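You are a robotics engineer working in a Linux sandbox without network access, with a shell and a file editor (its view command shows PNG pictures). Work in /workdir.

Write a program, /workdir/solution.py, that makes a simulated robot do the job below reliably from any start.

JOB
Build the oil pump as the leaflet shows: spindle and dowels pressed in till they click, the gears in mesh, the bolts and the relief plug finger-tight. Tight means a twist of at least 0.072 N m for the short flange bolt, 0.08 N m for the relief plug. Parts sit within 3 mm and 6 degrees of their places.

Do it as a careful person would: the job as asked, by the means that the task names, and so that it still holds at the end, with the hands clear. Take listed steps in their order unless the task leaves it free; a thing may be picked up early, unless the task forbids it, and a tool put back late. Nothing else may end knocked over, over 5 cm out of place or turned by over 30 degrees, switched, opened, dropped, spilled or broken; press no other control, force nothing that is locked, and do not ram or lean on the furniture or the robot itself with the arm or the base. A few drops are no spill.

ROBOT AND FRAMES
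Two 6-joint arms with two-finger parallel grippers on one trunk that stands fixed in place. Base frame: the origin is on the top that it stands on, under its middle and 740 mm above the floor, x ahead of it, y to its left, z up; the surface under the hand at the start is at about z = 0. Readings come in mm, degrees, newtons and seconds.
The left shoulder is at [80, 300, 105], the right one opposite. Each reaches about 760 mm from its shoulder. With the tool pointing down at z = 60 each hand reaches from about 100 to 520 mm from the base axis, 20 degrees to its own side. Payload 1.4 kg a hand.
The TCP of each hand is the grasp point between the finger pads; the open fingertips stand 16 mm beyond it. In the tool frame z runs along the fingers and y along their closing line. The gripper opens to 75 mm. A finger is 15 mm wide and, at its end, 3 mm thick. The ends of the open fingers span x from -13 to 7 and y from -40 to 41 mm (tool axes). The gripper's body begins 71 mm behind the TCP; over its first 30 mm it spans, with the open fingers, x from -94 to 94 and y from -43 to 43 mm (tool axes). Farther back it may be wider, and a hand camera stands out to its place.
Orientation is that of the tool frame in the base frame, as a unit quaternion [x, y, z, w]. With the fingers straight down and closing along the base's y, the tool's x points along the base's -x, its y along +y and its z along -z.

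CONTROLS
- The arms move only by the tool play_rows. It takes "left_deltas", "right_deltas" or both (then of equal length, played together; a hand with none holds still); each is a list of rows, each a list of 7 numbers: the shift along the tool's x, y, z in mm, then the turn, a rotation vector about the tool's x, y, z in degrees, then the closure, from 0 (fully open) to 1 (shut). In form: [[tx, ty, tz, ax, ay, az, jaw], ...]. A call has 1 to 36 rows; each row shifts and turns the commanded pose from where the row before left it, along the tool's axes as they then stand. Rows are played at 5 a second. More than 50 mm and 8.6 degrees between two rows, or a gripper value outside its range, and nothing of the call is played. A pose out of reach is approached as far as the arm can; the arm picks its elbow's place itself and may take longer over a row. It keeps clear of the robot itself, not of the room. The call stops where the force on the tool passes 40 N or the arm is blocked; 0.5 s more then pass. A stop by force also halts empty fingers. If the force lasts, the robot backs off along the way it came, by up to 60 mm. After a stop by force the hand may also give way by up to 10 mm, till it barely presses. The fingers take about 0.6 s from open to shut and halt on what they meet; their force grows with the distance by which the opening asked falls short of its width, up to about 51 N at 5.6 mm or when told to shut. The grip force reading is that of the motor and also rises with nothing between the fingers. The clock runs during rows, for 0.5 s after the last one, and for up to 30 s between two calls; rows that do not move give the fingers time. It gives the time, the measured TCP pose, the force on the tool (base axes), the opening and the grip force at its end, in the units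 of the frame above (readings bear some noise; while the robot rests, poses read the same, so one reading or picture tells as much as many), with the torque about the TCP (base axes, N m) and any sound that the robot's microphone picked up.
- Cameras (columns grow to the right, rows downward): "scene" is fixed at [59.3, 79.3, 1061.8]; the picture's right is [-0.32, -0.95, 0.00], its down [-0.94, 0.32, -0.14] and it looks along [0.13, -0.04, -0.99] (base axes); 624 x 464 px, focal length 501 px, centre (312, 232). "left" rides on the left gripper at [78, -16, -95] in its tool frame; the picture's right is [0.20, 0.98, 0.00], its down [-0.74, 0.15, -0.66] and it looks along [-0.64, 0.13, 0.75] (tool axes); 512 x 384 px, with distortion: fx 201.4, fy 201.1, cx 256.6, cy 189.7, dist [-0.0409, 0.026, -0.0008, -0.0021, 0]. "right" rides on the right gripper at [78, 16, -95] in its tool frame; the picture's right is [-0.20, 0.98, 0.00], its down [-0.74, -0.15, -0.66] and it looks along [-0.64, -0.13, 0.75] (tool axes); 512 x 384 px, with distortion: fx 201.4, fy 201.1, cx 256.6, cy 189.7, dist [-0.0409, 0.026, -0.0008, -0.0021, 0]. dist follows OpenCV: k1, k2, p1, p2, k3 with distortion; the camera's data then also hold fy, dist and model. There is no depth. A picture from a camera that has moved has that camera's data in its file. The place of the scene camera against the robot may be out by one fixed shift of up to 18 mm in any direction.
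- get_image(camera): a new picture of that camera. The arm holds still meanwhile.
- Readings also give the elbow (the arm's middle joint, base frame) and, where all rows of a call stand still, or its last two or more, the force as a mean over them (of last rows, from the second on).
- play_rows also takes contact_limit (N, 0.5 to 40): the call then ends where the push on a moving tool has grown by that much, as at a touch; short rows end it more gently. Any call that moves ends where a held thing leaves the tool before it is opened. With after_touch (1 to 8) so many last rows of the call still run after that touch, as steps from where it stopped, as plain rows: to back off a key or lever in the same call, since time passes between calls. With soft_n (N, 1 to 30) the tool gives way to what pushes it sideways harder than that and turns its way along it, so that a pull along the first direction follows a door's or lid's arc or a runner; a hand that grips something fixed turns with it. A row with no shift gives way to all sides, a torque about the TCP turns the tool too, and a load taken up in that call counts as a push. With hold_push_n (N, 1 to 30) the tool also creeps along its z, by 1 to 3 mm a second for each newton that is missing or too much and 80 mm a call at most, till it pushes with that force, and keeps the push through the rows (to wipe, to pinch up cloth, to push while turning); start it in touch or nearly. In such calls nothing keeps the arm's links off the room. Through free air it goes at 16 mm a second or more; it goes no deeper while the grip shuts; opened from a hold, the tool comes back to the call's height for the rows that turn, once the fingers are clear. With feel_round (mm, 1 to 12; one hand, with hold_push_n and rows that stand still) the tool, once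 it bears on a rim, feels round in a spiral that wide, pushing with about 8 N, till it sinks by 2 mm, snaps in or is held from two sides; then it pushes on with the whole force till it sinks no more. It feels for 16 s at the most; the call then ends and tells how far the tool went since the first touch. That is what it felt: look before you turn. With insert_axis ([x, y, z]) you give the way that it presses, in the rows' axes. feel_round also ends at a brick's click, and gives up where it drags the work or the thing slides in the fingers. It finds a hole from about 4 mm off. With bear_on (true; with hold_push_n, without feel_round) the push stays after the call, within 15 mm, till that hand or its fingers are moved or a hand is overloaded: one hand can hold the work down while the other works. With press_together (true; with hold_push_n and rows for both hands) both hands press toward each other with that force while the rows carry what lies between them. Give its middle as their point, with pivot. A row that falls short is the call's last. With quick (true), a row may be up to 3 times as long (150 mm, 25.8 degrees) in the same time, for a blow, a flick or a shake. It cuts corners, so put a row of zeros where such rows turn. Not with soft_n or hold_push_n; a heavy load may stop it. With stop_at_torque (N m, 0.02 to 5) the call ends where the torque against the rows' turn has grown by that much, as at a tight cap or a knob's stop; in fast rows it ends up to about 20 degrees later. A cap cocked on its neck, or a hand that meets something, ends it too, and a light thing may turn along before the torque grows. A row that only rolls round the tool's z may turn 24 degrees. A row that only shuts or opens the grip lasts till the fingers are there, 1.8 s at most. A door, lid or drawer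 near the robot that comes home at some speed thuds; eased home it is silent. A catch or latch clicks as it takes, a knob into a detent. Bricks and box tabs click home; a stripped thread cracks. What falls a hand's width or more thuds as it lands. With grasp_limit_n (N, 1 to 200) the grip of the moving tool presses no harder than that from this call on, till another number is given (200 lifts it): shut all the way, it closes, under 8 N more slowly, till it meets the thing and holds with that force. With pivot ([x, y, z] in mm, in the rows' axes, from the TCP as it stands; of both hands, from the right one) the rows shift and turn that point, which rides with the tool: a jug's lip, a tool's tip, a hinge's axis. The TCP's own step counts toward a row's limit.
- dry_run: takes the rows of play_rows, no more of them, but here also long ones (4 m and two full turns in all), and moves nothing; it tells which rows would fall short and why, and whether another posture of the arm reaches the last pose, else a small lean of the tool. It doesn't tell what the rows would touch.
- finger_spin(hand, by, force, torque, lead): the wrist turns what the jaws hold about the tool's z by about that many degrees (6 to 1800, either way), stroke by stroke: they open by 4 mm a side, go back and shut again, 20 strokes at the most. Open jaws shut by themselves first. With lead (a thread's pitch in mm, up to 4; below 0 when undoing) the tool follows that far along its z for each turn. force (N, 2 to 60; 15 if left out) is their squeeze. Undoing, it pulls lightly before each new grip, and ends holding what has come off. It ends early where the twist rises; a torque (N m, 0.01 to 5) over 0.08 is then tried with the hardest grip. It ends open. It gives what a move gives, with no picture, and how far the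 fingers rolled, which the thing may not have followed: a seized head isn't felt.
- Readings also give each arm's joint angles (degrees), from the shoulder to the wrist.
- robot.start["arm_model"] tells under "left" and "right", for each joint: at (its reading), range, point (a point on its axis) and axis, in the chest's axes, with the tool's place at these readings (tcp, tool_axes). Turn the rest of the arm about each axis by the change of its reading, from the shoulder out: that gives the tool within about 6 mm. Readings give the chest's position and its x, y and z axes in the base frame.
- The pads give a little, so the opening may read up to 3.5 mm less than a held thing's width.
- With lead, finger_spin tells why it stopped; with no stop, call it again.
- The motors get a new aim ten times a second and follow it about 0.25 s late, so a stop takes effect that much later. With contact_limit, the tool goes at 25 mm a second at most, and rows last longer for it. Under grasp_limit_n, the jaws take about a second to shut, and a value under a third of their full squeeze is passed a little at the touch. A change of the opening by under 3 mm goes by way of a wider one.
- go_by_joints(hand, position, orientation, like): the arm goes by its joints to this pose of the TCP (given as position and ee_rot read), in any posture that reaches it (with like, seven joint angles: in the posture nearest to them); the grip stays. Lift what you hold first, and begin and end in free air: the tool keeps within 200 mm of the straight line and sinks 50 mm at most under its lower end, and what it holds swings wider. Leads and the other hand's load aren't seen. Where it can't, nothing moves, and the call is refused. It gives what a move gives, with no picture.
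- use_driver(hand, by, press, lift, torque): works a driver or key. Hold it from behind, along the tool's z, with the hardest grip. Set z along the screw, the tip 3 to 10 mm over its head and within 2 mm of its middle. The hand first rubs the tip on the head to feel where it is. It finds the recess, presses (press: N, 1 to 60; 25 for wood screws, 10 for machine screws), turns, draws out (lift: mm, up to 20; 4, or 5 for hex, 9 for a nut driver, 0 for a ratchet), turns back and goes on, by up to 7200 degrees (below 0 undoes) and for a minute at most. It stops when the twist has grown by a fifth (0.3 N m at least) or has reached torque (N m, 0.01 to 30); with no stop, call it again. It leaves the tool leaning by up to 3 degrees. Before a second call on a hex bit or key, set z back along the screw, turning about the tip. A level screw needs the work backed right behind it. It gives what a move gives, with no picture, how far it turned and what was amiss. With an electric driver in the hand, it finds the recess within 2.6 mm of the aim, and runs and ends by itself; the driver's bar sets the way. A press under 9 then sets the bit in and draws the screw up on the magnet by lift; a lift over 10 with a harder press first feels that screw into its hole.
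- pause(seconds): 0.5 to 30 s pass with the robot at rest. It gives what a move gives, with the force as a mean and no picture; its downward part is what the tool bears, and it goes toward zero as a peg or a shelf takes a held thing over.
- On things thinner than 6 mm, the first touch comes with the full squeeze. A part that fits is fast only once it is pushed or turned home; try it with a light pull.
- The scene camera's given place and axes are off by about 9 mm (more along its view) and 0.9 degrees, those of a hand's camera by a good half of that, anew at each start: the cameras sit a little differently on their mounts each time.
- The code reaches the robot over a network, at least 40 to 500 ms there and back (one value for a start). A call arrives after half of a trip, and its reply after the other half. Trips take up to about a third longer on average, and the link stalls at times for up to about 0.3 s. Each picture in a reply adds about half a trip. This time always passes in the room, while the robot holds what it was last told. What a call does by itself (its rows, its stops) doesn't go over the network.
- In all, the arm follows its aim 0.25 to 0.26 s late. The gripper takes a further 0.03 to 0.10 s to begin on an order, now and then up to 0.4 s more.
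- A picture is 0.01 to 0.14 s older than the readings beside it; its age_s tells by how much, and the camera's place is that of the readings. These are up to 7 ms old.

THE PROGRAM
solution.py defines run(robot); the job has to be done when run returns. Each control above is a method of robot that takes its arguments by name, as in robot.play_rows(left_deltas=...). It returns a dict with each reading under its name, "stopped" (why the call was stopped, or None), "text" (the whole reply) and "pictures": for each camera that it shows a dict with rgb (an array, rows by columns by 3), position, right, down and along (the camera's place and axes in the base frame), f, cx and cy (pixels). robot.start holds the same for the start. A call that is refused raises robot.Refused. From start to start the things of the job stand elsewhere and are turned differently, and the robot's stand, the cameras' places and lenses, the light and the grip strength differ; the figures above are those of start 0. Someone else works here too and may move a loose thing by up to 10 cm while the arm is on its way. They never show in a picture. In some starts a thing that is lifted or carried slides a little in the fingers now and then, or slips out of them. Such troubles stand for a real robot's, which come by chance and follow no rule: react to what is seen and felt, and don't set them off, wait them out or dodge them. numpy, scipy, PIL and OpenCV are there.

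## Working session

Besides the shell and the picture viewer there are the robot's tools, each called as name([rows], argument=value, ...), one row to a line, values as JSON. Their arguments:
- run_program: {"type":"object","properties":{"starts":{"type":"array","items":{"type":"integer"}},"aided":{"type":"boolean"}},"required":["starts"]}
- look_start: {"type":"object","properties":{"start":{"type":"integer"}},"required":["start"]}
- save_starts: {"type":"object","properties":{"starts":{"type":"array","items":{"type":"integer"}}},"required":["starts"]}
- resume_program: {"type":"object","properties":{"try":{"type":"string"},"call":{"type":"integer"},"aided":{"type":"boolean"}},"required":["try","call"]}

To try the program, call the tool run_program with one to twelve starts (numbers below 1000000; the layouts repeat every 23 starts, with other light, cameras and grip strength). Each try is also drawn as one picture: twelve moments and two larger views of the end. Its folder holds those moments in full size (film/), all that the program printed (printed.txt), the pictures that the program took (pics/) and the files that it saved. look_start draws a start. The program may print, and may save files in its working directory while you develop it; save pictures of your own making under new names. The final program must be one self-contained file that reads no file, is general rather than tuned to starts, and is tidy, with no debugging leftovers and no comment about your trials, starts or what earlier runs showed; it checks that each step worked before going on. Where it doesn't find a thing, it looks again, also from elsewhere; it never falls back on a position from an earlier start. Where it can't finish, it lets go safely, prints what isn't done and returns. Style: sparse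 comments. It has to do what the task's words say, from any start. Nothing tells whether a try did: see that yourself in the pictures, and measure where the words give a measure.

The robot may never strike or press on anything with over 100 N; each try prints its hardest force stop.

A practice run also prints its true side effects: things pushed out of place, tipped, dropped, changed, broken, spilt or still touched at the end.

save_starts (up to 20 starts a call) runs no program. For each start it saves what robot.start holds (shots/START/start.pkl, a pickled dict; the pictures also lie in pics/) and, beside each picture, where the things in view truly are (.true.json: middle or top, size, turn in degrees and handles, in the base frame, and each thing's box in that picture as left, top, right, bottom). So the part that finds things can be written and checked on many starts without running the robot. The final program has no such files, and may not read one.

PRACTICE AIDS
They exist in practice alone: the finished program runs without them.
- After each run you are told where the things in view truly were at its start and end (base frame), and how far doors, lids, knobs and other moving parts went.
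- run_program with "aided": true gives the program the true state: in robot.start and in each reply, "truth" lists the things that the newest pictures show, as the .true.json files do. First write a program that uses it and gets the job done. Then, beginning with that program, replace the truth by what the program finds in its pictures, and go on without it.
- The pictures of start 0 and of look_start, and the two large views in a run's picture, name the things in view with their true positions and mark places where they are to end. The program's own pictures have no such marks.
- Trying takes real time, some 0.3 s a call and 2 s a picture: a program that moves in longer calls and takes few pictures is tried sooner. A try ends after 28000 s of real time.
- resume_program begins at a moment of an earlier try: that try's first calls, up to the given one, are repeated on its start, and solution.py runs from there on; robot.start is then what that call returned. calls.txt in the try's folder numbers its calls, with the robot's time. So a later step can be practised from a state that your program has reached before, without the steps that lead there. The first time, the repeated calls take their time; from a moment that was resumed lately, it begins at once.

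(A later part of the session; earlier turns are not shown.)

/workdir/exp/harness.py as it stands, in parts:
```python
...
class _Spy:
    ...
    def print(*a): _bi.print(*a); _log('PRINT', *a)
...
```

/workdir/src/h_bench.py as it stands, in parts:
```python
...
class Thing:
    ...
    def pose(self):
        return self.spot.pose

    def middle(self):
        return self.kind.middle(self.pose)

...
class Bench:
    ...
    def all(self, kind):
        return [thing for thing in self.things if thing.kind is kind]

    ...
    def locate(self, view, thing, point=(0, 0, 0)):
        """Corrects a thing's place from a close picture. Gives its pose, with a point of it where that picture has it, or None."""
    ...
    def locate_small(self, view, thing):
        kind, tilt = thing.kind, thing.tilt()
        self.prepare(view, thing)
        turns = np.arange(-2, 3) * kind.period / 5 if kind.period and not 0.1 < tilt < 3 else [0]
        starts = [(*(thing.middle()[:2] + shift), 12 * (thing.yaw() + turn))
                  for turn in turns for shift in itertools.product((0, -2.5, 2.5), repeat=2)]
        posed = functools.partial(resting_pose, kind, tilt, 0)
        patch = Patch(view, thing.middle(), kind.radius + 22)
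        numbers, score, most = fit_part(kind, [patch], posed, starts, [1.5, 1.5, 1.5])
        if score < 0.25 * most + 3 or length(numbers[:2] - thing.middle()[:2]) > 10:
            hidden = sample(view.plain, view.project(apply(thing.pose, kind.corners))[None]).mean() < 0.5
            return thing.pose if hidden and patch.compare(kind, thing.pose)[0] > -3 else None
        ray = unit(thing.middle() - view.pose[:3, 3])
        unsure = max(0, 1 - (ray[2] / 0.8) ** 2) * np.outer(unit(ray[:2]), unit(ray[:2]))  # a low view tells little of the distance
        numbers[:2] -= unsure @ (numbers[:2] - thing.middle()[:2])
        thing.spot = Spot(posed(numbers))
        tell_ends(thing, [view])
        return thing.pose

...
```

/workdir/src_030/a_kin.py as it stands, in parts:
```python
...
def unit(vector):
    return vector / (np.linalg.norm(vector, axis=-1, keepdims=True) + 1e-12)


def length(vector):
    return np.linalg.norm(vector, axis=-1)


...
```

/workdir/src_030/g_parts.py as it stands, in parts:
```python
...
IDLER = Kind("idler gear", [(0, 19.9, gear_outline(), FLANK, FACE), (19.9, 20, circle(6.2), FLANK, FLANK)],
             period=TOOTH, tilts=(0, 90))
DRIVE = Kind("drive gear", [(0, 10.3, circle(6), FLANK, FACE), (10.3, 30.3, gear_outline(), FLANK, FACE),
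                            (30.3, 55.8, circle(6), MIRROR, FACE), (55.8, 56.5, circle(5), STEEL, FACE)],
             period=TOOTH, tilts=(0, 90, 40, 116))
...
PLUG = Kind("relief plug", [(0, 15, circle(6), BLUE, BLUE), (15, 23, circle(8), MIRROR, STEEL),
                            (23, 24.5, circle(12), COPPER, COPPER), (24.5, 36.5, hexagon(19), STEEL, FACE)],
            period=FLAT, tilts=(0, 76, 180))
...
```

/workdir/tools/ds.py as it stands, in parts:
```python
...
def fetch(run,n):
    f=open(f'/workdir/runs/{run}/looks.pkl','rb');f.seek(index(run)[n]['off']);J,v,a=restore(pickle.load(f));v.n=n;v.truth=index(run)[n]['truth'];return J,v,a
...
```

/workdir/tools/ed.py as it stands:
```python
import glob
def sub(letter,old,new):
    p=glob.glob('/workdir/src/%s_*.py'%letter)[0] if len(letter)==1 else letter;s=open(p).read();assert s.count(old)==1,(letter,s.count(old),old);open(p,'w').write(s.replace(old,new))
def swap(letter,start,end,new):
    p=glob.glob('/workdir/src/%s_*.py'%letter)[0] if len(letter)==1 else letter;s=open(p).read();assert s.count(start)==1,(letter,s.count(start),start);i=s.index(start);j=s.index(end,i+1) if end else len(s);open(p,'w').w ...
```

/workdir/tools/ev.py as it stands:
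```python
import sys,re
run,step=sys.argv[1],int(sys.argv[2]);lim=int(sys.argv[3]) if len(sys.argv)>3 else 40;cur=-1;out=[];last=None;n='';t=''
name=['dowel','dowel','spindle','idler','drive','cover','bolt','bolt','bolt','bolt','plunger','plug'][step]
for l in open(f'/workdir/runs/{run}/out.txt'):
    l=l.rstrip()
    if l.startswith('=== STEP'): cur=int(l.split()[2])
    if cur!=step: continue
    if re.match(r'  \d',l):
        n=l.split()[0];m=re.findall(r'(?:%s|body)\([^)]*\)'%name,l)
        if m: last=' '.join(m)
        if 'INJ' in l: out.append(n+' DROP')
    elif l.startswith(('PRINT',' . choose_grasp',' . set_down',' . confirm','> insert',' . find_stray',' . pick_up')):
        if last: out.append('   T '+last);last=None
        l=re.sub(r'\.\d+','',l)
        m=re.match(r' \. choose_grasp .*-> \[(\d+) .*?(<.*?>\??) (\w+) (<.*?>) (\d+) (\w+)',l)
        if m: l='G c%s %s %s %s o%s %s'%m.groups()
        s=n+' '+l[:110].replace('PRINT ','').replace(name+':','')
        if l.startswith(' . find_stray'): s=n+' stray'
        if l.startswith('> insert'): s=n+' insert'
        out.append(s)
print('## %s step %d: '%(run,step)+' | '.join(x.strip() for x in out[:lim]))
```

View /workdir/v/a.png

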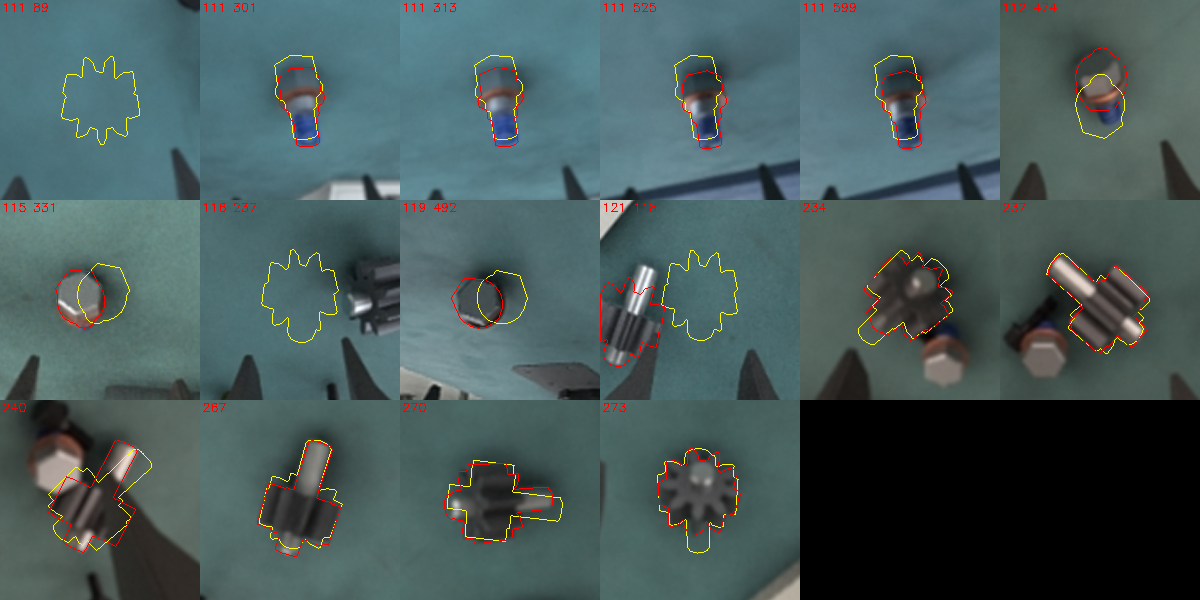

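```bash
cd /workdir/tools; export OMP_NUM_THREADS=1; cat > q2.py <<'EOF'
exec(open('ed.py').read())
sub('h', """        if score < 0.25 * most + 3 or length(numbers[:2] - thing.middle()[:2]) > 10:
""", """        ray = unit(thing.middle() - view.pose[:3, 3])
        low = max(0, 1 - (ray[2] / 0.8) ** 2)  # a low view tells little of the distance, and steel shows badly in it
        numbers[:2] -= low * np.outer(unit(ray[:2]), unit(ray[:2])) @ (numbers[:2] - thing.middle()[:2])
        if score < (0.25 - 0.2 * low) * most + 3 or length(numbers[:2] - thing.middle()[:2]) > 10:
""")
sub('h', """        ray = unit(thing.middle() - view.pose[:3, 3])
        unsure = max(0, 1 - (ray[2] / 0.8) ** 2) * np.outer(unit(ray[:2]), unit(ray[:2]))  # a low view tells little of the distance
        numbers[:2] -= unsure @ (numbers[:2] - thing.middle()[:2])
""", "")
EOF
python q2.py; cat > q.py <<'EOF'
exec(open('ds.py').read())
for s,n,k in ((111,89,IDLER),(111,301,PLUG),(111,313,PLUG),(111,525,PLUG),(111,599,PLUG),(112,474,PLUG),(115,331,PLUG),(116,237,DRIVE),(119,492,PLUG),(121,118,DRIVE)):
    J,v,a=fetch('031_start%d'%s,n);t=J.bench.all(k)[0];m=t.middle();r=J.bench.locate(v,t);print(s,n,r is not None,t.middle()-m)
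EOF
python q.py; grep -h "locate.*holder" ../runs/031_*/out.txt | sed 's/<[^>]*>//g' | awk '{print $6=="None"?"none":"ok", $NF}' | sed 's/[()s]//g' | awk '{n[$1]++;t[$1]+=$2} END{for(k in n)print k,n[k],t[k]/n[k]}'; grep -c CRASH ../runs/031_*/out.txt | grep -v ':0'; grep -h '##' ../runs/031_*/out.txt | sed 's/.*## //' | cut -c1-60 | sed 's/[0-9.-]\+//g' | sed 's/\] .*//' | sort | uniq -c | sort -rn | head; python ev.py 031_start117 4 200 | tr '|' '\n' | grep -B4 -A3 missed | cut -c1-150;  python ev.py 031_start119 4 200 | tr '|' '\n' | grep -B4 -A3 missed | cut -c1-150; python ev.py 031_start120 4 200 | tr '|' '\n' | grep -B5 -A3 "get to" | cut -c1-150
```

```text
111 89 False [0. 0. 0.]
111 301 True [2.28 2.55 0.  ]
111 313 True [ 3.08 -0.67  0.  ]
111 525 True [ 1.08 -4.48  0.  ]
111 599 True [-0.35 -4.46  0.  ]
112 474 False [0. 0. 0.]
115 331 True [-3.34 -9.17  0.  ]
116 237 False [0. 0. 0.]
119 492 True [-8.68  3.78  0.  ]
121 118 False [0. 0. 0.]
none 3 0.166667
ok 66 0.277273
     12 None ['heard: snap'
      3 stopped in row  (left hand): the held thing left the tool; 
      3 stopped in row  (left hand): the held thing left the tool;
      1 stopped in row  (right hand): the held thing left the tool;
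      1 None ['left hand out of reach, approached as far as the arm 
 267 drive gear: it slipped from the fingers 
 276  . confirm drive gear [  ] -> False (0s) 
 276 stray 
 276 G c54 <375 198 22 y118 t0>? left <374 200 55 y88 t0> o59 PINCH 
 283 drive gear: the fingers missed it 
 293 stray 
 352 stray 
 352 G c54 <232 55 22 y15 t0>? left <230 53 55 y-134 t0> o59 PINCH 
 128 drive gear: it slipped from the fingers 
 140  . confirm drive gear [  ] -> False (0s) 
 140 stray 
 140 G c54 <296 -161 22 y-96 t0>? right <295 -160 55 y113 t0> o59 PINCH 
 147 drive gear: the fingers missed it 
 157 stray 
 170 G c147 <423 31 18 y-97 t90> right <416 -23 23 y-97 t44> o34 hold 
 176 G c144 <424 31 18 y-98 t90> right <416 -23 23 y-98 t44> o34 hold 
 303  . pick_up drive gear -> left (1s) 
 T drive(102,-79 z-15..50 y-72 t117) 
 315  . set_down left drive gear -> None (0s) 
 326 G c361 <136 -69 29 y22 t64> right <93 -87 18 y22 t37> o34 hold 
 329 G c369 <135 -68 29 y22 t64> right <90 -86 18 y22 t44> o34 hold 
 332 drive gear: the right hand doesn't get to its place 
 333 G c53 <135 -68 29 y22 t64> left <114 -77 30 y-157 t0> o50 PINCH 
 333 G c53 <135 -68 29 y22 t64> left <114 -77 30 y-157 t0> o50 PINCH 
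 339 G c53 <135 -69 29 y22 t64> left <114 -78 30 y-157 t0> o50 PINCH 
```

```bash
cd /workdir; cat src/*.py > solution.py; cp solution.py /tmp/final.py; python tools/lint.py; python -c "exec(open('solution.py').read())"; cp -r src src_032
```

```text
unused name MAT 840
undefined set()
max line 146 4 2411
['# Then the least and most that the fingers may read on it, and how far they open to let it go.']
```

run_program(starts=[134,135,136,137,138,139,140,141,142,143,144,145], aided=false)

```text
start 134: the program ran to its end; ended at 1227 s after 584 calls; force stops 0; side effects: none; picture: runs/032_start134/film.png
truly, at the start (base frame, mm): oil pump body middle [127.0, -73.0, 25.0], turned -57.0 degrees; idler gear middle [278.0, -229.0, 10.0], turned 73.0 degrees; drive gear middle [429.0, -112.0, 28.0], turned 162.0 degrees; pump cover middle [388.0, -355.0, 8.0], turned -97.0 degrees; relief plunger middle [405.0, -22.0, 9.0], turned 137.0 degrees; idler spindle middle [198.0, 78.0, 20.0], turned 137.0 degrees; dowel middle [454.0, 13.0, 12.0], turned 62.0 degrees; short flange bolt middle [363.0, -261.0, 18.0], turned -121.0 degrees; short flange bolt middle [245.0, -46.0, 18.0], turned -46.0 degrees; short flange bolt middle [225.0, -271.0, 18.0], turned -26.0 degrees; short flange bolt middle [151.0, -279.0, 18.0], turned -49.0 degrees; short bolt holder middle [265.0, -390.0, 11.0], turned -90.0 degrees; leaflet middle [634.0, -208.0, 133.0], turned -88.0 degrees; pump parts holder middle [270.0, 80.0, 7.0], turned -90.0 degrees; red bench bin middle [690.0, 330.0, 38.0], turned -88.0 degrees
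truly, at the end (base frame, mm): oil pump body middle [160.0, -94.0, 25.0], turned -60.0 degrees; idler gear middle [142.0, -63.0, 24.0], turned 60.0 degrees; drive gear middle [159.0, -91.0, 32.0], turned 20.0 degrees; pump cover middle [150.0, -77.0, 42.0], turned -60.0 degrees; relief plunger middle [189.0, -145.0, 17.0], turned -46.0 degrees; idler spindle middle [142.0, -63.0, 23.0], turned 45.0 degrees; dowel middle [128.0, -38.0, 35.0], turned -126.0 degrees; dowel middle [172.0, -116.0, 35.0], turned -164.0 degrees; short flange bolt middle [148.0, -33.0, 42.0], turned -77.0 degrees; short flange bolt middle [113.0, -53.0, 42.0], turned -8.0 degrees; short flange bolt middle [187.0, -101.0, 42.0], turned 15.0 degrees; short flange bolt middle [152.0, -121.0, 42.0], turned 121.0 degrees; relief plug middle [189.0, -145.0, 45.0], turned 129.0 degrees; short bolt holder middle [265.0, -390.0, 11.0], turned -90.0 degrees; pump parts holder middle [270.0, 80.0, 7.0], turned -90.0 degrees
The pump is built.

start 135: the program ran to its end; ended at 1114 s after 574 calls; force stops 0; side effects: none; picture: runs/032_start135/film.png
truly, at the start (base frame, mm): oil pump body middle [368.0, -82.0, 25.0], turned -60.0 degrees; idler gear middle [385.0, 145.0, 10.0], turned -44.0 degrees; drive gear middle [460.0, 240.0, 28.0], turned -103.0 degrees; pump cover middle [384.0, -350.0, 8.0], turned -131.0 degrees; relief plunger middle [89.0, 56.0, 9.0], turned -30.0 degrees; idler spindle middle [253.0, 14.0, 20.0], turned 69.0 degrees; dowel middle [119.0, 147.0, 12.0], turned -111.0 degrees; dowel middle [278.0, 308.0, 12.0], turned 45.0 degrees; short flange bolt middle [133.0, 8.0, 18.0], turned 33.0 degrees; short flange bolt middle [395.0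, 48.0, 18.0], turned 62.0 degrees; short flange bolt middle [207.0, -108.0, 18.0], turned -132.0 degrees; short flange bolt middle [179.0, -59.0, 18.0], turned 140.0 degrees; relief plug middle [256.0, -126.0, 18.0], turned 91.0 degrees; short bolt holder middle [265.0, -290.0, 11.0], turned -90.0 degrees; pump parts holder middle [270.0, 180.0, 7.0], turned -90.0 degrees; leaflet middle [598.0, -31.0, 133.0], turned -96.0 degrees
truly, at the end (base frame, mm): oil pump body middle [337.0, -98.0, 25.0], turned -74.0 degrees; idler gear middle [328.0, -64.0, 24.0], turned -23.0 degrees; drive gear middle [337.0, -94.0, 32.0], turned 36.0 degrees; pump cover middle [332.0, -79.0, 42.0], turned -74.0 degrees; idler spindle middle [327.0, -63.0, 23.0], turned 30.0 degrees; dowel middle [319.0, -36.0, 35.0], turned 102.0 degrees; dowel middle [344.0, -121.0, 35.0], turned 174.0 degrees; short flange bolt middle [340.0, -36.0, 42.0], turned 91.0 degrees; short flange bolt middle [324.0, -122.0, 42.0], turned 25.0 degrees; short flange bolt middle [362.0, -111.0, 42.0], turned 157.0 degrees; short flange bolt middle [302.0, -47.0, 42.0], turned 151.0 degrees; relief plug middle [354.0, -154.0, 45.0], turned -142.0 degrees; short bolt holder middle [265.0, -290.0, 11.0], turned -90.0 degrees; pump parts holder middle [270.0, 180.0, 7.0], turned -90.0 degrees
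The pump is built.

start 136: the program ran to its end; ended at 1582 s after 747 calls; force stops 0; side effects: none; picture: runs/032_start136/film.png
truly, at the start (base frame, mm): oil pump body middle [333.0, 39.0, 25.0], turned -153.0 degrees; idler gear middle [114.0, 133.0, 10.0], turned 47.0 degrees; drive gear middle [388.0, 188.0, 28.0], turned -6.0 degrees; pump cover middle [398.0, -338.0, 8.0], turned 171.0 degrees; relief plunger middle [453.0, 109.0, 9.0], turned -122.0 degrees; idler spindle middle [183.0, -38.0, 20.0], turned -50.0 degrees; dowel middle [216.0, 55.0, 12.0], turned -19.0 degrees; dowel middle [406.0, -85.0, 12.0], turned -35.0 degrees; short flange bolt middle [299.0, -69.0, 18.0], turned -94.0 degrees; short flange bolt middle [184.0, 31.0, 18.0], turned -169.0 degrees; short flange bolt middle [330.0, -138.0, 18.0], turned 11.0 degrees; short flange bolt middle [75.0, -166.0, 18.0], turned -71.0 degrees; relief plug middle [125.0, -161.0, 18.0], turned 4.0 degrees; pump parts holder middle [270.0, 230.0, 7.0], turned -90.0 degrees; short bolt holder middle [265.0, -240.0, 11.0], turned -90.0 degrees; leaflet middle [620.0, -42.0, 133.0], turned -80.0 degrees
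truly, at the end (base frame, mm): oil pump body middle [331.0, 45.0, 25.0], turned -162.0 degrees; drive gear middle [334.0, 46.0, 32.0], turned -170.0 degrees; pump cover middle [350.0, 51.0, 42.0], turned -162.0 degrees; dowel middle [392.0, 65.0, 35.0], turned 92.0 degrees; dowel middle [308.0, 37.0, 35.0], turned 105.0 degrees; short flange bolt middle [381.0, 82.0, 42.0], turned -69.0 degrees; short flange bolt middle [307.0, 58.0, 42.0], turned -46.0 degrees; short flange bolt middle [319.0, 20.0, 42.0], turned 54.0 degrees; short flange bolt middle [393.0, 44.0, 42.0], turned -1.0 degrees; relief plug middle [276.0, 26.0, 45.0], turned 22.0 degrees; short bolt holder middle [265.0, -240.0, 11.0], turned -90.0 degrees; pump parts holder middle [270.0, 230.0, 7.0], turned -90.0 degrees
drive gear: it is no longer where it was
cover: it slipped from the fingers
cover: it slipped from the fingers
bolt: it is no longer where it was
The pump is built.

start 137: the program ran to its end; ended at 1236 s after 603 calls; force stops 0; side effects: none; picture: runs/032_start137/film.png
truly, at the start (base frame, mm): oil pump body middle [207.0, -172.0, 25.0], turned 115.0 degrees; idler gear middle [378.0, 156.0, 10.0], turned -83.0 degrees; drive gear middle [310.0, 186.0, 28.0], turned 106.0 degrees; pump cover middle [355.0, -279.0, 8.0], turned 90.0 degrees; relief plunger middle [360.0, 269.0, 9.0], turned 62.0 degrees; idler spindle middle [98.0, 26.0, 20.0], turned -48.0 degrees; dowel middle [403.0, 102.0, 12.0], turned 150.0 degrees; dowel middle [359.0, 44.0, 12.0], turned -133.0 degrees; short flange bolt middle [352.0, -112.0, 18.0], turned -139.0 degrees; short flange bolt middle [93.0, -88.0, 18.0], turned -20.0 degrees; short flange bolt middle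 [218.0, -46.0, 18.0], turned 89.0 degrees; relief plug middle [302.0, -85.0, 18.0], turned 117.0 degrees; leaflet middle [550.0, -183.0, 133.0], turned -88.0 degrees; short bolt holder middle [215.0, -340.0, 11.0], turned -90.0 degrees; pump parts holder middle [220.0, 130.0, 7.0], turned -90.0 degrees; red bench bin middle [640.0, 380.0, 38.0], turned -88.0 degrees
truly, at the end (base frame, mm): oil pump body middle [206.0, -171.0, 25.0], turned 114.0 degrees; drive gear middle [208.0, -174.0, 32.0], turned 73.0 degrees; pump cover middle [214.0, -188.0, 42.0], turned 114.0 degrees; relief plunger middle [182.0, -117.0, 17.0], turned -6.0 degrees; dowel middle [196.0, -148.0, 35.0], turned -53.0 degrees; dowel middle [232.0, -229.0, 35.0], turned 51.0 degrees; short flange bolt middle [248.0, -216.0, 42.0], turned 0.0 degrees; short flange bolt middle [211.0, -232.0, 42.0], turned 86.0 degrees; short flange bolt middle [180.0, -161.0, 42.0], turned -179.0 degrees; short flange bolt middle [217.0, -145.0, 42.0], turned -85.0 degrees; relief plug middle [183.0, -117.0, 45.0], turned 134.0 degrees; short bolt holder middle [213.0, -342.0, 11.0], turned -88.0 degrees; pump parts holder middle [220.0, 130.0, 7.0], turned -90.0 degrees
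bolt: the fingers missed it
bolt: the fingers missed it
The pump is built.

start 138: the program ran to its end; ended at 1320 s after 615 calls; force stops 0; side effects: none; picture: runs/032_start138/film.png
truly, at the start (base frame, mm): oil pump body middle [286.0, 61.0, 25.0], turned 56.0 degrees; idler gear middle [399.0, 70.0, 10.0], turned -169.0 degrees; drive gear middle [109.0, 110.0, 28.0], turned -106.0 degrees; pump cover middle [393.0, -125.0, 8.0], turned -35.0 degrees; relief plunger middle [294.0, 165.0, 9.0], turned 41.0 degrees; idler spindle middle [360.0, 287.0, 20.0], turned -42.0 degrees; dowel middle [413.0, 274.0, 12.0], turned -38.0 degrees; short flange bolt middle [425.0, -298.0, 18.0], turned 163.0 degrees; short flange bolt middle [101.0, -105.0, 18.0], turned -94.0 degrees; short flange bolt middle [166.0, -62.0, 18.0], turned -35.0 degrees; short flange bolt middle [416.0, -41.0, 18.0], turned -70.0 degrees; relief plug middle [283.0, -67.0, 18.0], turned 83.0 degrees; pump parts holder middle [270.0, 280.0, 7.0], turned -90.0 degrees; short bolt holder middle [265.0, -190.0, 11.0], turned -90.0 degrees; leaflet middle [581.0, 59.0, 133.0], turned -87.0 degrees; red bench bin middle [690.0, 530.0, 38.0], turned -88.0 degrees
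truly, at the end (base frame, mm): oil pump body middle [288.0, 64.0, 25.0], turned 47.0 degrees; drive gear middle [286.0, 61.0, 32.0], turned -45.0 degrees; pump cover middle [275.0, 49.0, 42.0], turned 47.0 degrees; relief plunger middle [328.0, 106.0, 17.0], turned -174.0 degrees; dowel middle [244.0, 17.0, 35.0], turned 24.0 degrees; dowel middle [305.0, 82.0, 35.0], turned 117.0 degrees; short flange bolt middle [316.0, 64.0, 42.0], turned 70.0 degrees; short flange bolt middle [263.0, 7.0, 42.0], turned -11.0 degrees; short flange bolt middle [287.0, 91.0, 42.0], turned 137.0 degrees; short flange bolt middle [233.0, 35.0, 42.0], turned -37.0 degrees; relief plug middle [328.0, 106.0, 45.0], turned 106.0 degrees; pump parts holder middle [270.0, 280.0, 7.0], turned -90.0 degrees; short bolt holder middle [265.0, -190.0, 11.0], turned -90.0 degrees
drive gear: it is no longer where it was
The pump is built.

start 139: the program ran to its end; ended at 1418 s after 672 calls; force stops 0; side effects: none; picture: runs/032_start139/film.png
truly, at the start (base frame, mm): oil pump body middle [197.0, -135.0, 25.0], turned 177.0 degrees; idler gear middle [191.0, 261.0, 10.0], turned 46.0 degrees; drive gear middle [317.0, -117.0, 28.0], turned 124.0 degrees; pump cover middle [385.0, -408.0, 8.0], turned 151.0 degrees; relief plunger middle [299.0, 54.0, 9.0], turned 19.0 degrees; idler spindle middle [302.0, 221.0, 20.0], turned -19.0 degrees; dowel middle [116.0, -1.0, 12.0], turned 102.0 degrees; dowel middle [92.0, 72.0, 12.0], turned -162.0 degrees; short flange bolt middle [241.0, -465.0, 18.0], turned 71.0 degrees; short flange bolt middle [95.0, -167.0, 18.0], turned 142.0 degrees; short flange bolt middle [161.0, 5.0, 18.0], turned -130.0 degrees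; short flange bolt middle [258.0, -7.0, 18.0], turned -71.0 degrees; relief plug middle [226.0, -217.0, 18.0], turned 148.0 degrees; short bolt holder middle [215.0, -340.0, 11.0], turned -90.0 degrees; leaflet middle [528.0, -75.0, 133.0], turned -94.0 degrees; pump parts holder middle [220.0, 130.0, 7.0], turned -90.0 degrees
truly, at the end (base frame, mm): oil pump body middle [199.0, -133.0, 25.0], turned 175.0 degrees; drive gear middle [202.0, -133.0, 32.0], turned 144.0 degrees; pump cover middle [218.0, -135.0, 42.0], turned 175.0 degrees; dowel middle [262.0, -139.0, 35.0], turned 34.0 degrees; short flange bolt middle [255.0, -158.0, 42.0], turned -64.0 degrees; short flange bolt middle [181.0, -111.0, 42.0], turned -124.0 degrees; short flange bolt middle [259.0, -119.0, 42.0], turned -172.0 degrees; relief plug middle [140.0, -128.0, 45.0], turned 34.0 degrees; short bolt holder middle [215.0, -340.0, 11.0], turned -90.0 degrees; pump parts holder middle [220.0, 130.0, 7.0], turned -90.0 degrees
cover: it slipped from the fingers
plunger: it slipped from the fingers
relief plug: it is no longer where it was
The pump is built.

start 140: the program ran to its end; ended at 1128 s after 587 calls; force stops 0; side effects: none; picture: runs/032_start140/film.png
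truly, at the start (base frame, mm): oil pump body middle [376.0, 202.0, 25.0], turned 118.0 degrees; idler gear middle [409.0, 340.0, 10.0], turned -85.0 degrees; drive gear middle [185.0, 232.0, 28.0], turned 51.0 degrees; pump cover middle [396.0, 26.0, 8.0], turned -143.0 degrees; relief plunger middle [377.0, 485.0, 9.0], turned -81.0 degrees; dowel middle [529.0, 534.0, 12.0], turned 77.0 degrees; dowel middle [149.0, 376.0, 12.0], turned 105.0 degrees; short flange bolt middle [420.0, -69.0, 18.0], turned 63.0 degrees; short flange bolt middle [116.0, -94.0, 18.0], turned 102.0 degrees; short flange bolt middle [360.0, 347.0, 18.0], turned 128.0 degrees; short flange bolt middle [228.0, 137.0, 18.0], turned 180.0 degrees; relief plug middle [355.0, -69.0, 18.0], turned 92.0 degrees; leaflet middle [605.0, 238.0, 133.0], turned -87.0 degrees; pump parts holder middle [270.0, 480.0, 7.0], turned -90.0 degrees; short bolt holder middle [265.0, 10.0, 11.0], turned -90.0 degrees
truly, at the end (base frame, mm): oil pump body middle [376.0, 203.0, 25.0], turned 113.0 degrees; drive gear middle [377.0, 199.0, 32.0], turned -157.0 degrees; pump cover middle [383.0, 185.0, 42.0], turned 113.0 degrees; relief plunger middle [354.0, 257.0, 17.0], turned -151.0 degrees; dowel middle [366.0, 226.0, 36.0], turned -46.0 degrees; short flange bolt middle [380.0, 141.0, 42.0], turned 20.0 degrees; short flange bolt middle [350.0, 213.0, 42.0], turned 154.0 degrees; short flange bolt middle [387.0, 229.0, 42.0], turned -75.0 degrees; short flange bolt middle [417.0, 157.0, 42.0], turned -79.0 degrees; relief plug middle [354.0, 257.0, 45.0], turned 133.0 degrees; pump parts holder middle [270.0, 480.0, 7.0], turned -90.0 degrees; shell holder middle [190.0, -860.0, 12.0], turned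 -90.0 degrees
plunger: the fingers missed it
The pump is built.

start 141: the program ran to its end; ended at 1347 s after 708 calls; force stops 0; side effects: none; picture: runs/032_start141/film.png
truly, at the start (base frame, mm): oil pump body middle [333.0, 272.0, 25.0], turned -96.0 degrees; idler gear middle [308.0, 613.0, 10.0], turned 39.0 degrees; drive gear middle [157.0, 245.0, 28.0], turned 124.0 degrees; pump cover middle [388.0, -76.0, 8.0], turned -52.0 degrees; relief plunger middle [170.0, 338.0, 9.0], turned 178.0 degrees; idler spindle middle [270.0, 357.0, 20.0], turned -79.0 degrees; dowel middle [141.0, 431.0, 12.0], turned -168.0 degrees; dowel middle [422.0, 527.0, 12.0], turned 110.0 degrees; short flange bolt middle [346.0, 140.0, 18.0], turned 30.0 degrees; short flange bolt middle [106.0, -18.0, 18.0], turned -101.0 degrees; short flange bolt middle [214.0, 315.0, 18.0], turned 14.0 degrees; short flange bolt middle [63.0, 134.0, 18.0], turned -9.0 degrees; relief plug middle [97.0, 47.0, 18.0], turned -164.0 degrees; pump parts holder middle [270.0, 480.0, 7.0], turned -90.0 degrees; leaflet middle [619.0, 146.0, 133.0], turned -95.0 degrees; short bolt holder middle [265.0, 10.0, 11.0], turned -90.0 degrees
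truly, at the end (base frame, mm): oil pump body middle [333.0, 272.0, 25.0], turned -99.0 degrees; pump cover middle [336.0, 292.0, 42.0], turned -99.0 degrees; relief plunger middle [324.0, 215.0, 17.0], turned 13.0 degrees; short flange bolt middle [362.0, 327.0, 42.0], turned 53.0 degrees; short flange bolt middle [323.0, 333.0, 42.0], turned 64.0 degrees; short flange bolt middle [350.0, 250.0, 42.0], turned -46.0 degrees; short flange bolt middle [310.0, 256.0, 42.0], turned 51.0 degrees; relief plug middle [324.0, 215.0, 45.0], turned -97.0 degrees; pump parts holder middle [270.0, 480.0, 7.0], turned -90.0 degrees; small crankshaft middle [320.0, -820.0, 42.0], turned -90.0 degrees; shell holder middle [190.0, -860.0, 12.0], turned -90.0 degrees; crankshaft holder middle [320.0, -830.0, 19.0], turned -90.0 degrees
drive gear: it slipped from the fingers
drive gear: it slipped from the fingers
drive gear: it slipped from the fingers
The pump is built.

start 142: the program ran to its end; ended at 1086 s after 554 calls; force stops 0; side effects: none; picture: runs/032_start142/film.png
truly, at the start (base frame, mm): oil pump body middle [297.0, -167.0, 25.0], turned -96.0 degrees; idler gear middle [164.0, -57.0, 10.0], turned 153.0 degrees; drive gear middle [417.0, 137.0, 28.0], turned -143.0 degrees; pump cover middle [396.0, -354.0, 8.0], turned 94.0 degrees; relief plunger middle [193.0, -125.0, 9.0], turned -46.0 degrees; idler spindle middle [227.0, -63.0, 20.0], turned 130.0 degrees; dowel middle [217.0, 247.0, 12.0], turned -72.0 degrees; dowel middle [117.0, 108.0, 12.0], turned -70.0 degrees; short flange bolt middle [469.0, -191.0, 18.0], turned 162.0 degrees; short flange bolt middle [456.0, -81.0, 18.0], turned 95.0 degrees; short flange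 bolt middle [363.0, -241.0, 18.0], turned -93.0 degrees; short flange bolt middle [281.0, -40.0, 18.0], turned 13.0 degrees; relief plug middle [468.0, -386.0, 18.0], turned 73.0 degrees; short bolt holder middle [265.0, -390.0, 11.0], turned -90.0 degrees; leaflet middle [620.0, -155.0, 133.0], turned -90.0 degrees; pump parts holder middle [270.0, 80.0, 7.0], turned -90.0 degrees
truly, at the end (base frame, mm): oil pump body middle [296.0, -168.0, 25.0], turned -102.0 degrees; idler gear middle [303.0, -133.0, 24.0], turned 147.0 degrees; drive gear middle [297.0, -165.0, 32.0], turned -71.0 degrees; pump cover middle [300.0, -149.0, 42.0], turned -102.0 degrees; idler spindle middle [303.0, -134.0, 23.0], turned 51.0 degrees; dowel middle [291.0, -193.0, 35.0], turned 38.0 degrees; dowel middle [309.0, -106.0, 35.0], turned 157.0 degrees; short flange bolt middle [289.0, -107.0, 42.0], turned -152.0 degrees; short flange bolt middle [328.0, -115.0, 42.0], turned 63.0 degrees; short flange bolt middle [272.0, -183.0, 42.0], turned -28.0 degrees; short flange bolt middle [312.0, -192.0, 42.0], turned 21.0 degrees; relief plug middle [284.0, -226.0, 45.0], turned -82.0 degrees; short bolt holder middle [265.0, -390.0, 11.0], turned -90.0 degrees; pump parts holder middle [270.0, 80.0, 7.0], turned -90.0 degrees
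bolt: it slipped from the fingers
The pump is built.

start 143: the program ran to its end; ended at 1539 s after 767 calls; force stops 0; side effects: none; picture: runs/032_start143/film.png
truly, at the start (base frame, mm): oil pump body middle [236.0, 33.0, 25.0], turned 92.0 degrees; idler gear middle [305.0, 160.0, 10.0], turned 65.0 degrees; drive gear middle [358.0, 375.0, 28.0], turned -9.0 degrees; pump cover middle [340.0, -43.0, 8.0], turned -94.0 degrees; relief plunger middle [303.0, 75.0, 9.0], turned 176.0 degrees; idler spindle middle [72.0, 176.0, 6.0], turned 8.0 degrees; dowel middle [382.0, 129.0, 12.0], turned 101.0 degrees; dowel middle [175.0, 104.0, 12.0], turned -99.0 degrees; short flange bolt middle [80.0, -163.0, 18.0], turned 122.0 degrees; short flange bolt middle [252.0, -344.0, 18.0], turned -80.0 degrees; short flange bolt middle [364.0, -157.0, 18.0], turned 121.0 degrees; short flange bolt middle [177.0, -90.0, 18.0], turned -112.0 degrees; relief plug middle [155.0, 45.0, 18.0], turned -15.0 degrees; pump parts holder middle [270.0, 280.0, 7.0], turned -90.0 degrees; short bolt holder middle [265.0, -190.0, 11.0], turned -90.0 degrees; leaflet middle [621.0, -53.0, 133.0], turned -77.0 degrees
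truly, at the end (base frame, mm): oil pump body middle [237.0, 35.0, 25.0], turned 85.0 degrees; drive gear middle [236.0, 32.0, 32.0], turned 115.0 degrees; pump cover middle [235.0, 15.0, 42.0], turned 85.0 degrees; relief plunger middle [242.0, 93.0, 17.0], turned 165.0 degrees; dowel middle [239.0, 60.0, 35.0], turned -125.0 degrees; short flange bolt middle [212.0, -22.0, 42.0], turned -120.0 degrees; short flange bolt middle [218.0, 56.0, 42.0], turned -2.0 degrees; short flange bolt middle [252.0, -25.0, 42.0], turned 168.0 degrees; short flange bolt middle [258.0, 53.0, 42.0], turned -140.0 degrees; relief plug middle [241.0, 93.0, 45.0], turned 25.0 degrees; pump parts holder middle [270.0, 280.0, 7.0], turned -90.0 degrees; short bolt holder middle [265.0, -190.0, 11.0], turned -90.0 degrees
bolt: it is no longer where it was
bolt: it is no longer where it was
bolt: the fingers missed it
The pump is built.

start 144: the program ran to its end; ended at 1623 s after 749 calls; force stops 0; side effects: none; picture: runs/032_start144/film.png
truly, at the start (base frame, mm): oil pump body middle [153.0, -89.0, 25.0], turned -110.0 degrees; idler gear middle [375.0, 134.0, 10.0], turned -93.0 degrees; drive gear middle [290.0, 302.0, 28.0], turned -161.0 degrees; pump cover middle [398.0, -292.0, 8.0], turned 103.0 degrees; relief plunger middle [419.0, 47.0, 9.0], turned -142.0 degrees; idler spindle middle [346.0, 1.0, 20.0], turned 173.0 degrees; dowel middle [66.0, 169.0, 12.0], turned 18.0 degrees; dowel middle [400.0, 190.0, 12.0], turned -99.0 degrees; short flange bolt middle [366.0, -41.0, 18.0], turned 179.0 degrees; short flange bolt middle [338.0, 47.0, 18.0], turned -48.0 degrees; short flange bolt middle [328.0, -121.0, 18.0], turned 96.0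 degrees; short flange bolt middle [332.0, -181.0, 18.0], turned -168.0 degrees; relief plug middle [157.0, -237.0, 18.0], turned -12.0 degrees; short bolt holder middle [265.0, -290.0, 11.0], turned -90.0 degrees; pump parts holder middle [270.0, 180.0, 7.0], turned -90.0 degrees; leaflet middle [587.0, -99.0, 133.0], turned -90.0 degrees
truly, at the end (base frame, mm): oil pump body middle [146.0, -84.0, 25.0], turned -119.0 degrees; drive gear middle [148.0, -81.0, 32.0], turned 12.0 degrees; pump cover middle [155.0, -67.0, 42.0], turned -119.0 degrees; relief plunger middle [117.0, -136.0, 17.0], turned -98.0 degrees; short flange bolt middle [154.0, -111.0, 42.0], turned -177.0 degrees; short flange bolt middle [156.0, -24.0, 42.0], turned -81.0 degrees; short flange bolt middle [191.0, -43.0, 42.0], turned 105.0 degrees; short flange bolt middle [119.0, -92.0, 42.0], turned 135.0 degrees; relief plug middle [117.0, -136.0, 45.0], turned 93.0 degrees; short bolt holder middle [265.0, -290.0, 11.0], turned -90.0 degrees; pump parts holder middle [270.0, 180.0, 7.0], turned -90.0 degrees
idler gear: it slipped from the fingers
drive gear: it slipped from the fingers
drive gear: it is no longer where it was
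bolt: it slipped from the fingers
bolt: it slipped from the fingers
The pump is built.

start 145: the program ran to its end; ended at 1453 s after 620 calls; force stops 0; side effects: none; picture: runs/032_start145/film.png
truly, at the start (base frame, mm): oil pump body middle [361.0, -79.0, 25.0], turned 25.0 degrees; idler gear middle [368.0, 30.0, 10.0], turned 110.0 degrees; drive gear middle [214.0, -35.0, 28.0], turned 107.0 degrees; pump cover middle [437.0, -374.0, 8.0], turned -155.0 degrees; relief plunger middle [210.0, -125.0, 9.0], turned 59.0 degrees; idler spindle middle [256.0, -104.0, 20.0], turned -134.0 degrees; dowel middle [412.0, 101.0, 12.0], turned -52.0 degrees; dowel middle [173.0, -131.0, 12.0], turned 119.0 degrees; short flange bolt middle [454.0, -217.0, 18.0], turned -179.0 degrees; short flange bolt middle [88.0, -168.0, 18.0], turned 172.0 degrees; short flange bolt middle [260.0, -477.0, 18.0], turned 137.0 degrees; short flange bolt middle [243.0, -206.0, 18.0], turned 168.0 degrees; relief plug middle [392.0, -222.0, 18.0], turned 29.0 degrees; short bolt holder middle [265.0, -340.0, 11.0], turned -90.0 degrees; pump parts holder middle [270.0, 130.0, 7.0], turned -90.0 degrees; leaflet middle [604.0, -57.0, 133.0], turned -97.0 degrees
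truly, at the end (base frame, mm): oil pump body middle [351.0, -85.0, 25.0], turned 23.0 degrees; drive gear middle [348.0, -86.0, 32.0], turned 53.0 degrees; pump cover middle [333.0, -93.0, 42.0], turned 23.0 degrees; relief plunger middle [404.0, -62.0, 17.0], turned -81.0 degrees; dowel middle [373.0, -75.0, 35.0], turned -84.0 degrees; dowel middle [292.0, -110.0, 35.0], turned 90.0 degrees; short flange bolt middle [289.0, -90.0, 42.0], turned 48.0 degrees; short flange bolt middle [376.0, -96.0, 42.0], turned -165.0 degrees; short flange bolt middle [361.0, -59.0, 42.0], turned -2.0 degrees; short flange bolt middle [305.0, -126.0, 42.0], turned -81.0 degrees; relief plug middle [404.0, -62.0, 45.0], turned 14.0 degrees; short bolt holder middle [265.0, -340.0, 11.0], turned -90.0 degrees; pump parts holder middle [270.0, 130.0, 7.0], turned -90.0 degrees
spindle: it slipped from the fingers
The pump is built.
```

```bash
cd /workdir; cat src/*.py | cmp - solution.py && echo same; wc -l solution.py; ls runs | tail -15
```

```text
same
2411 solution.py
031_start120
031_start121
031_start122
032_start134
032_start135
032_start136
032_start137
032_start138
032_start139
032_start140
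032_start141
032_start142
032_start143
032_start144
032_start145
```

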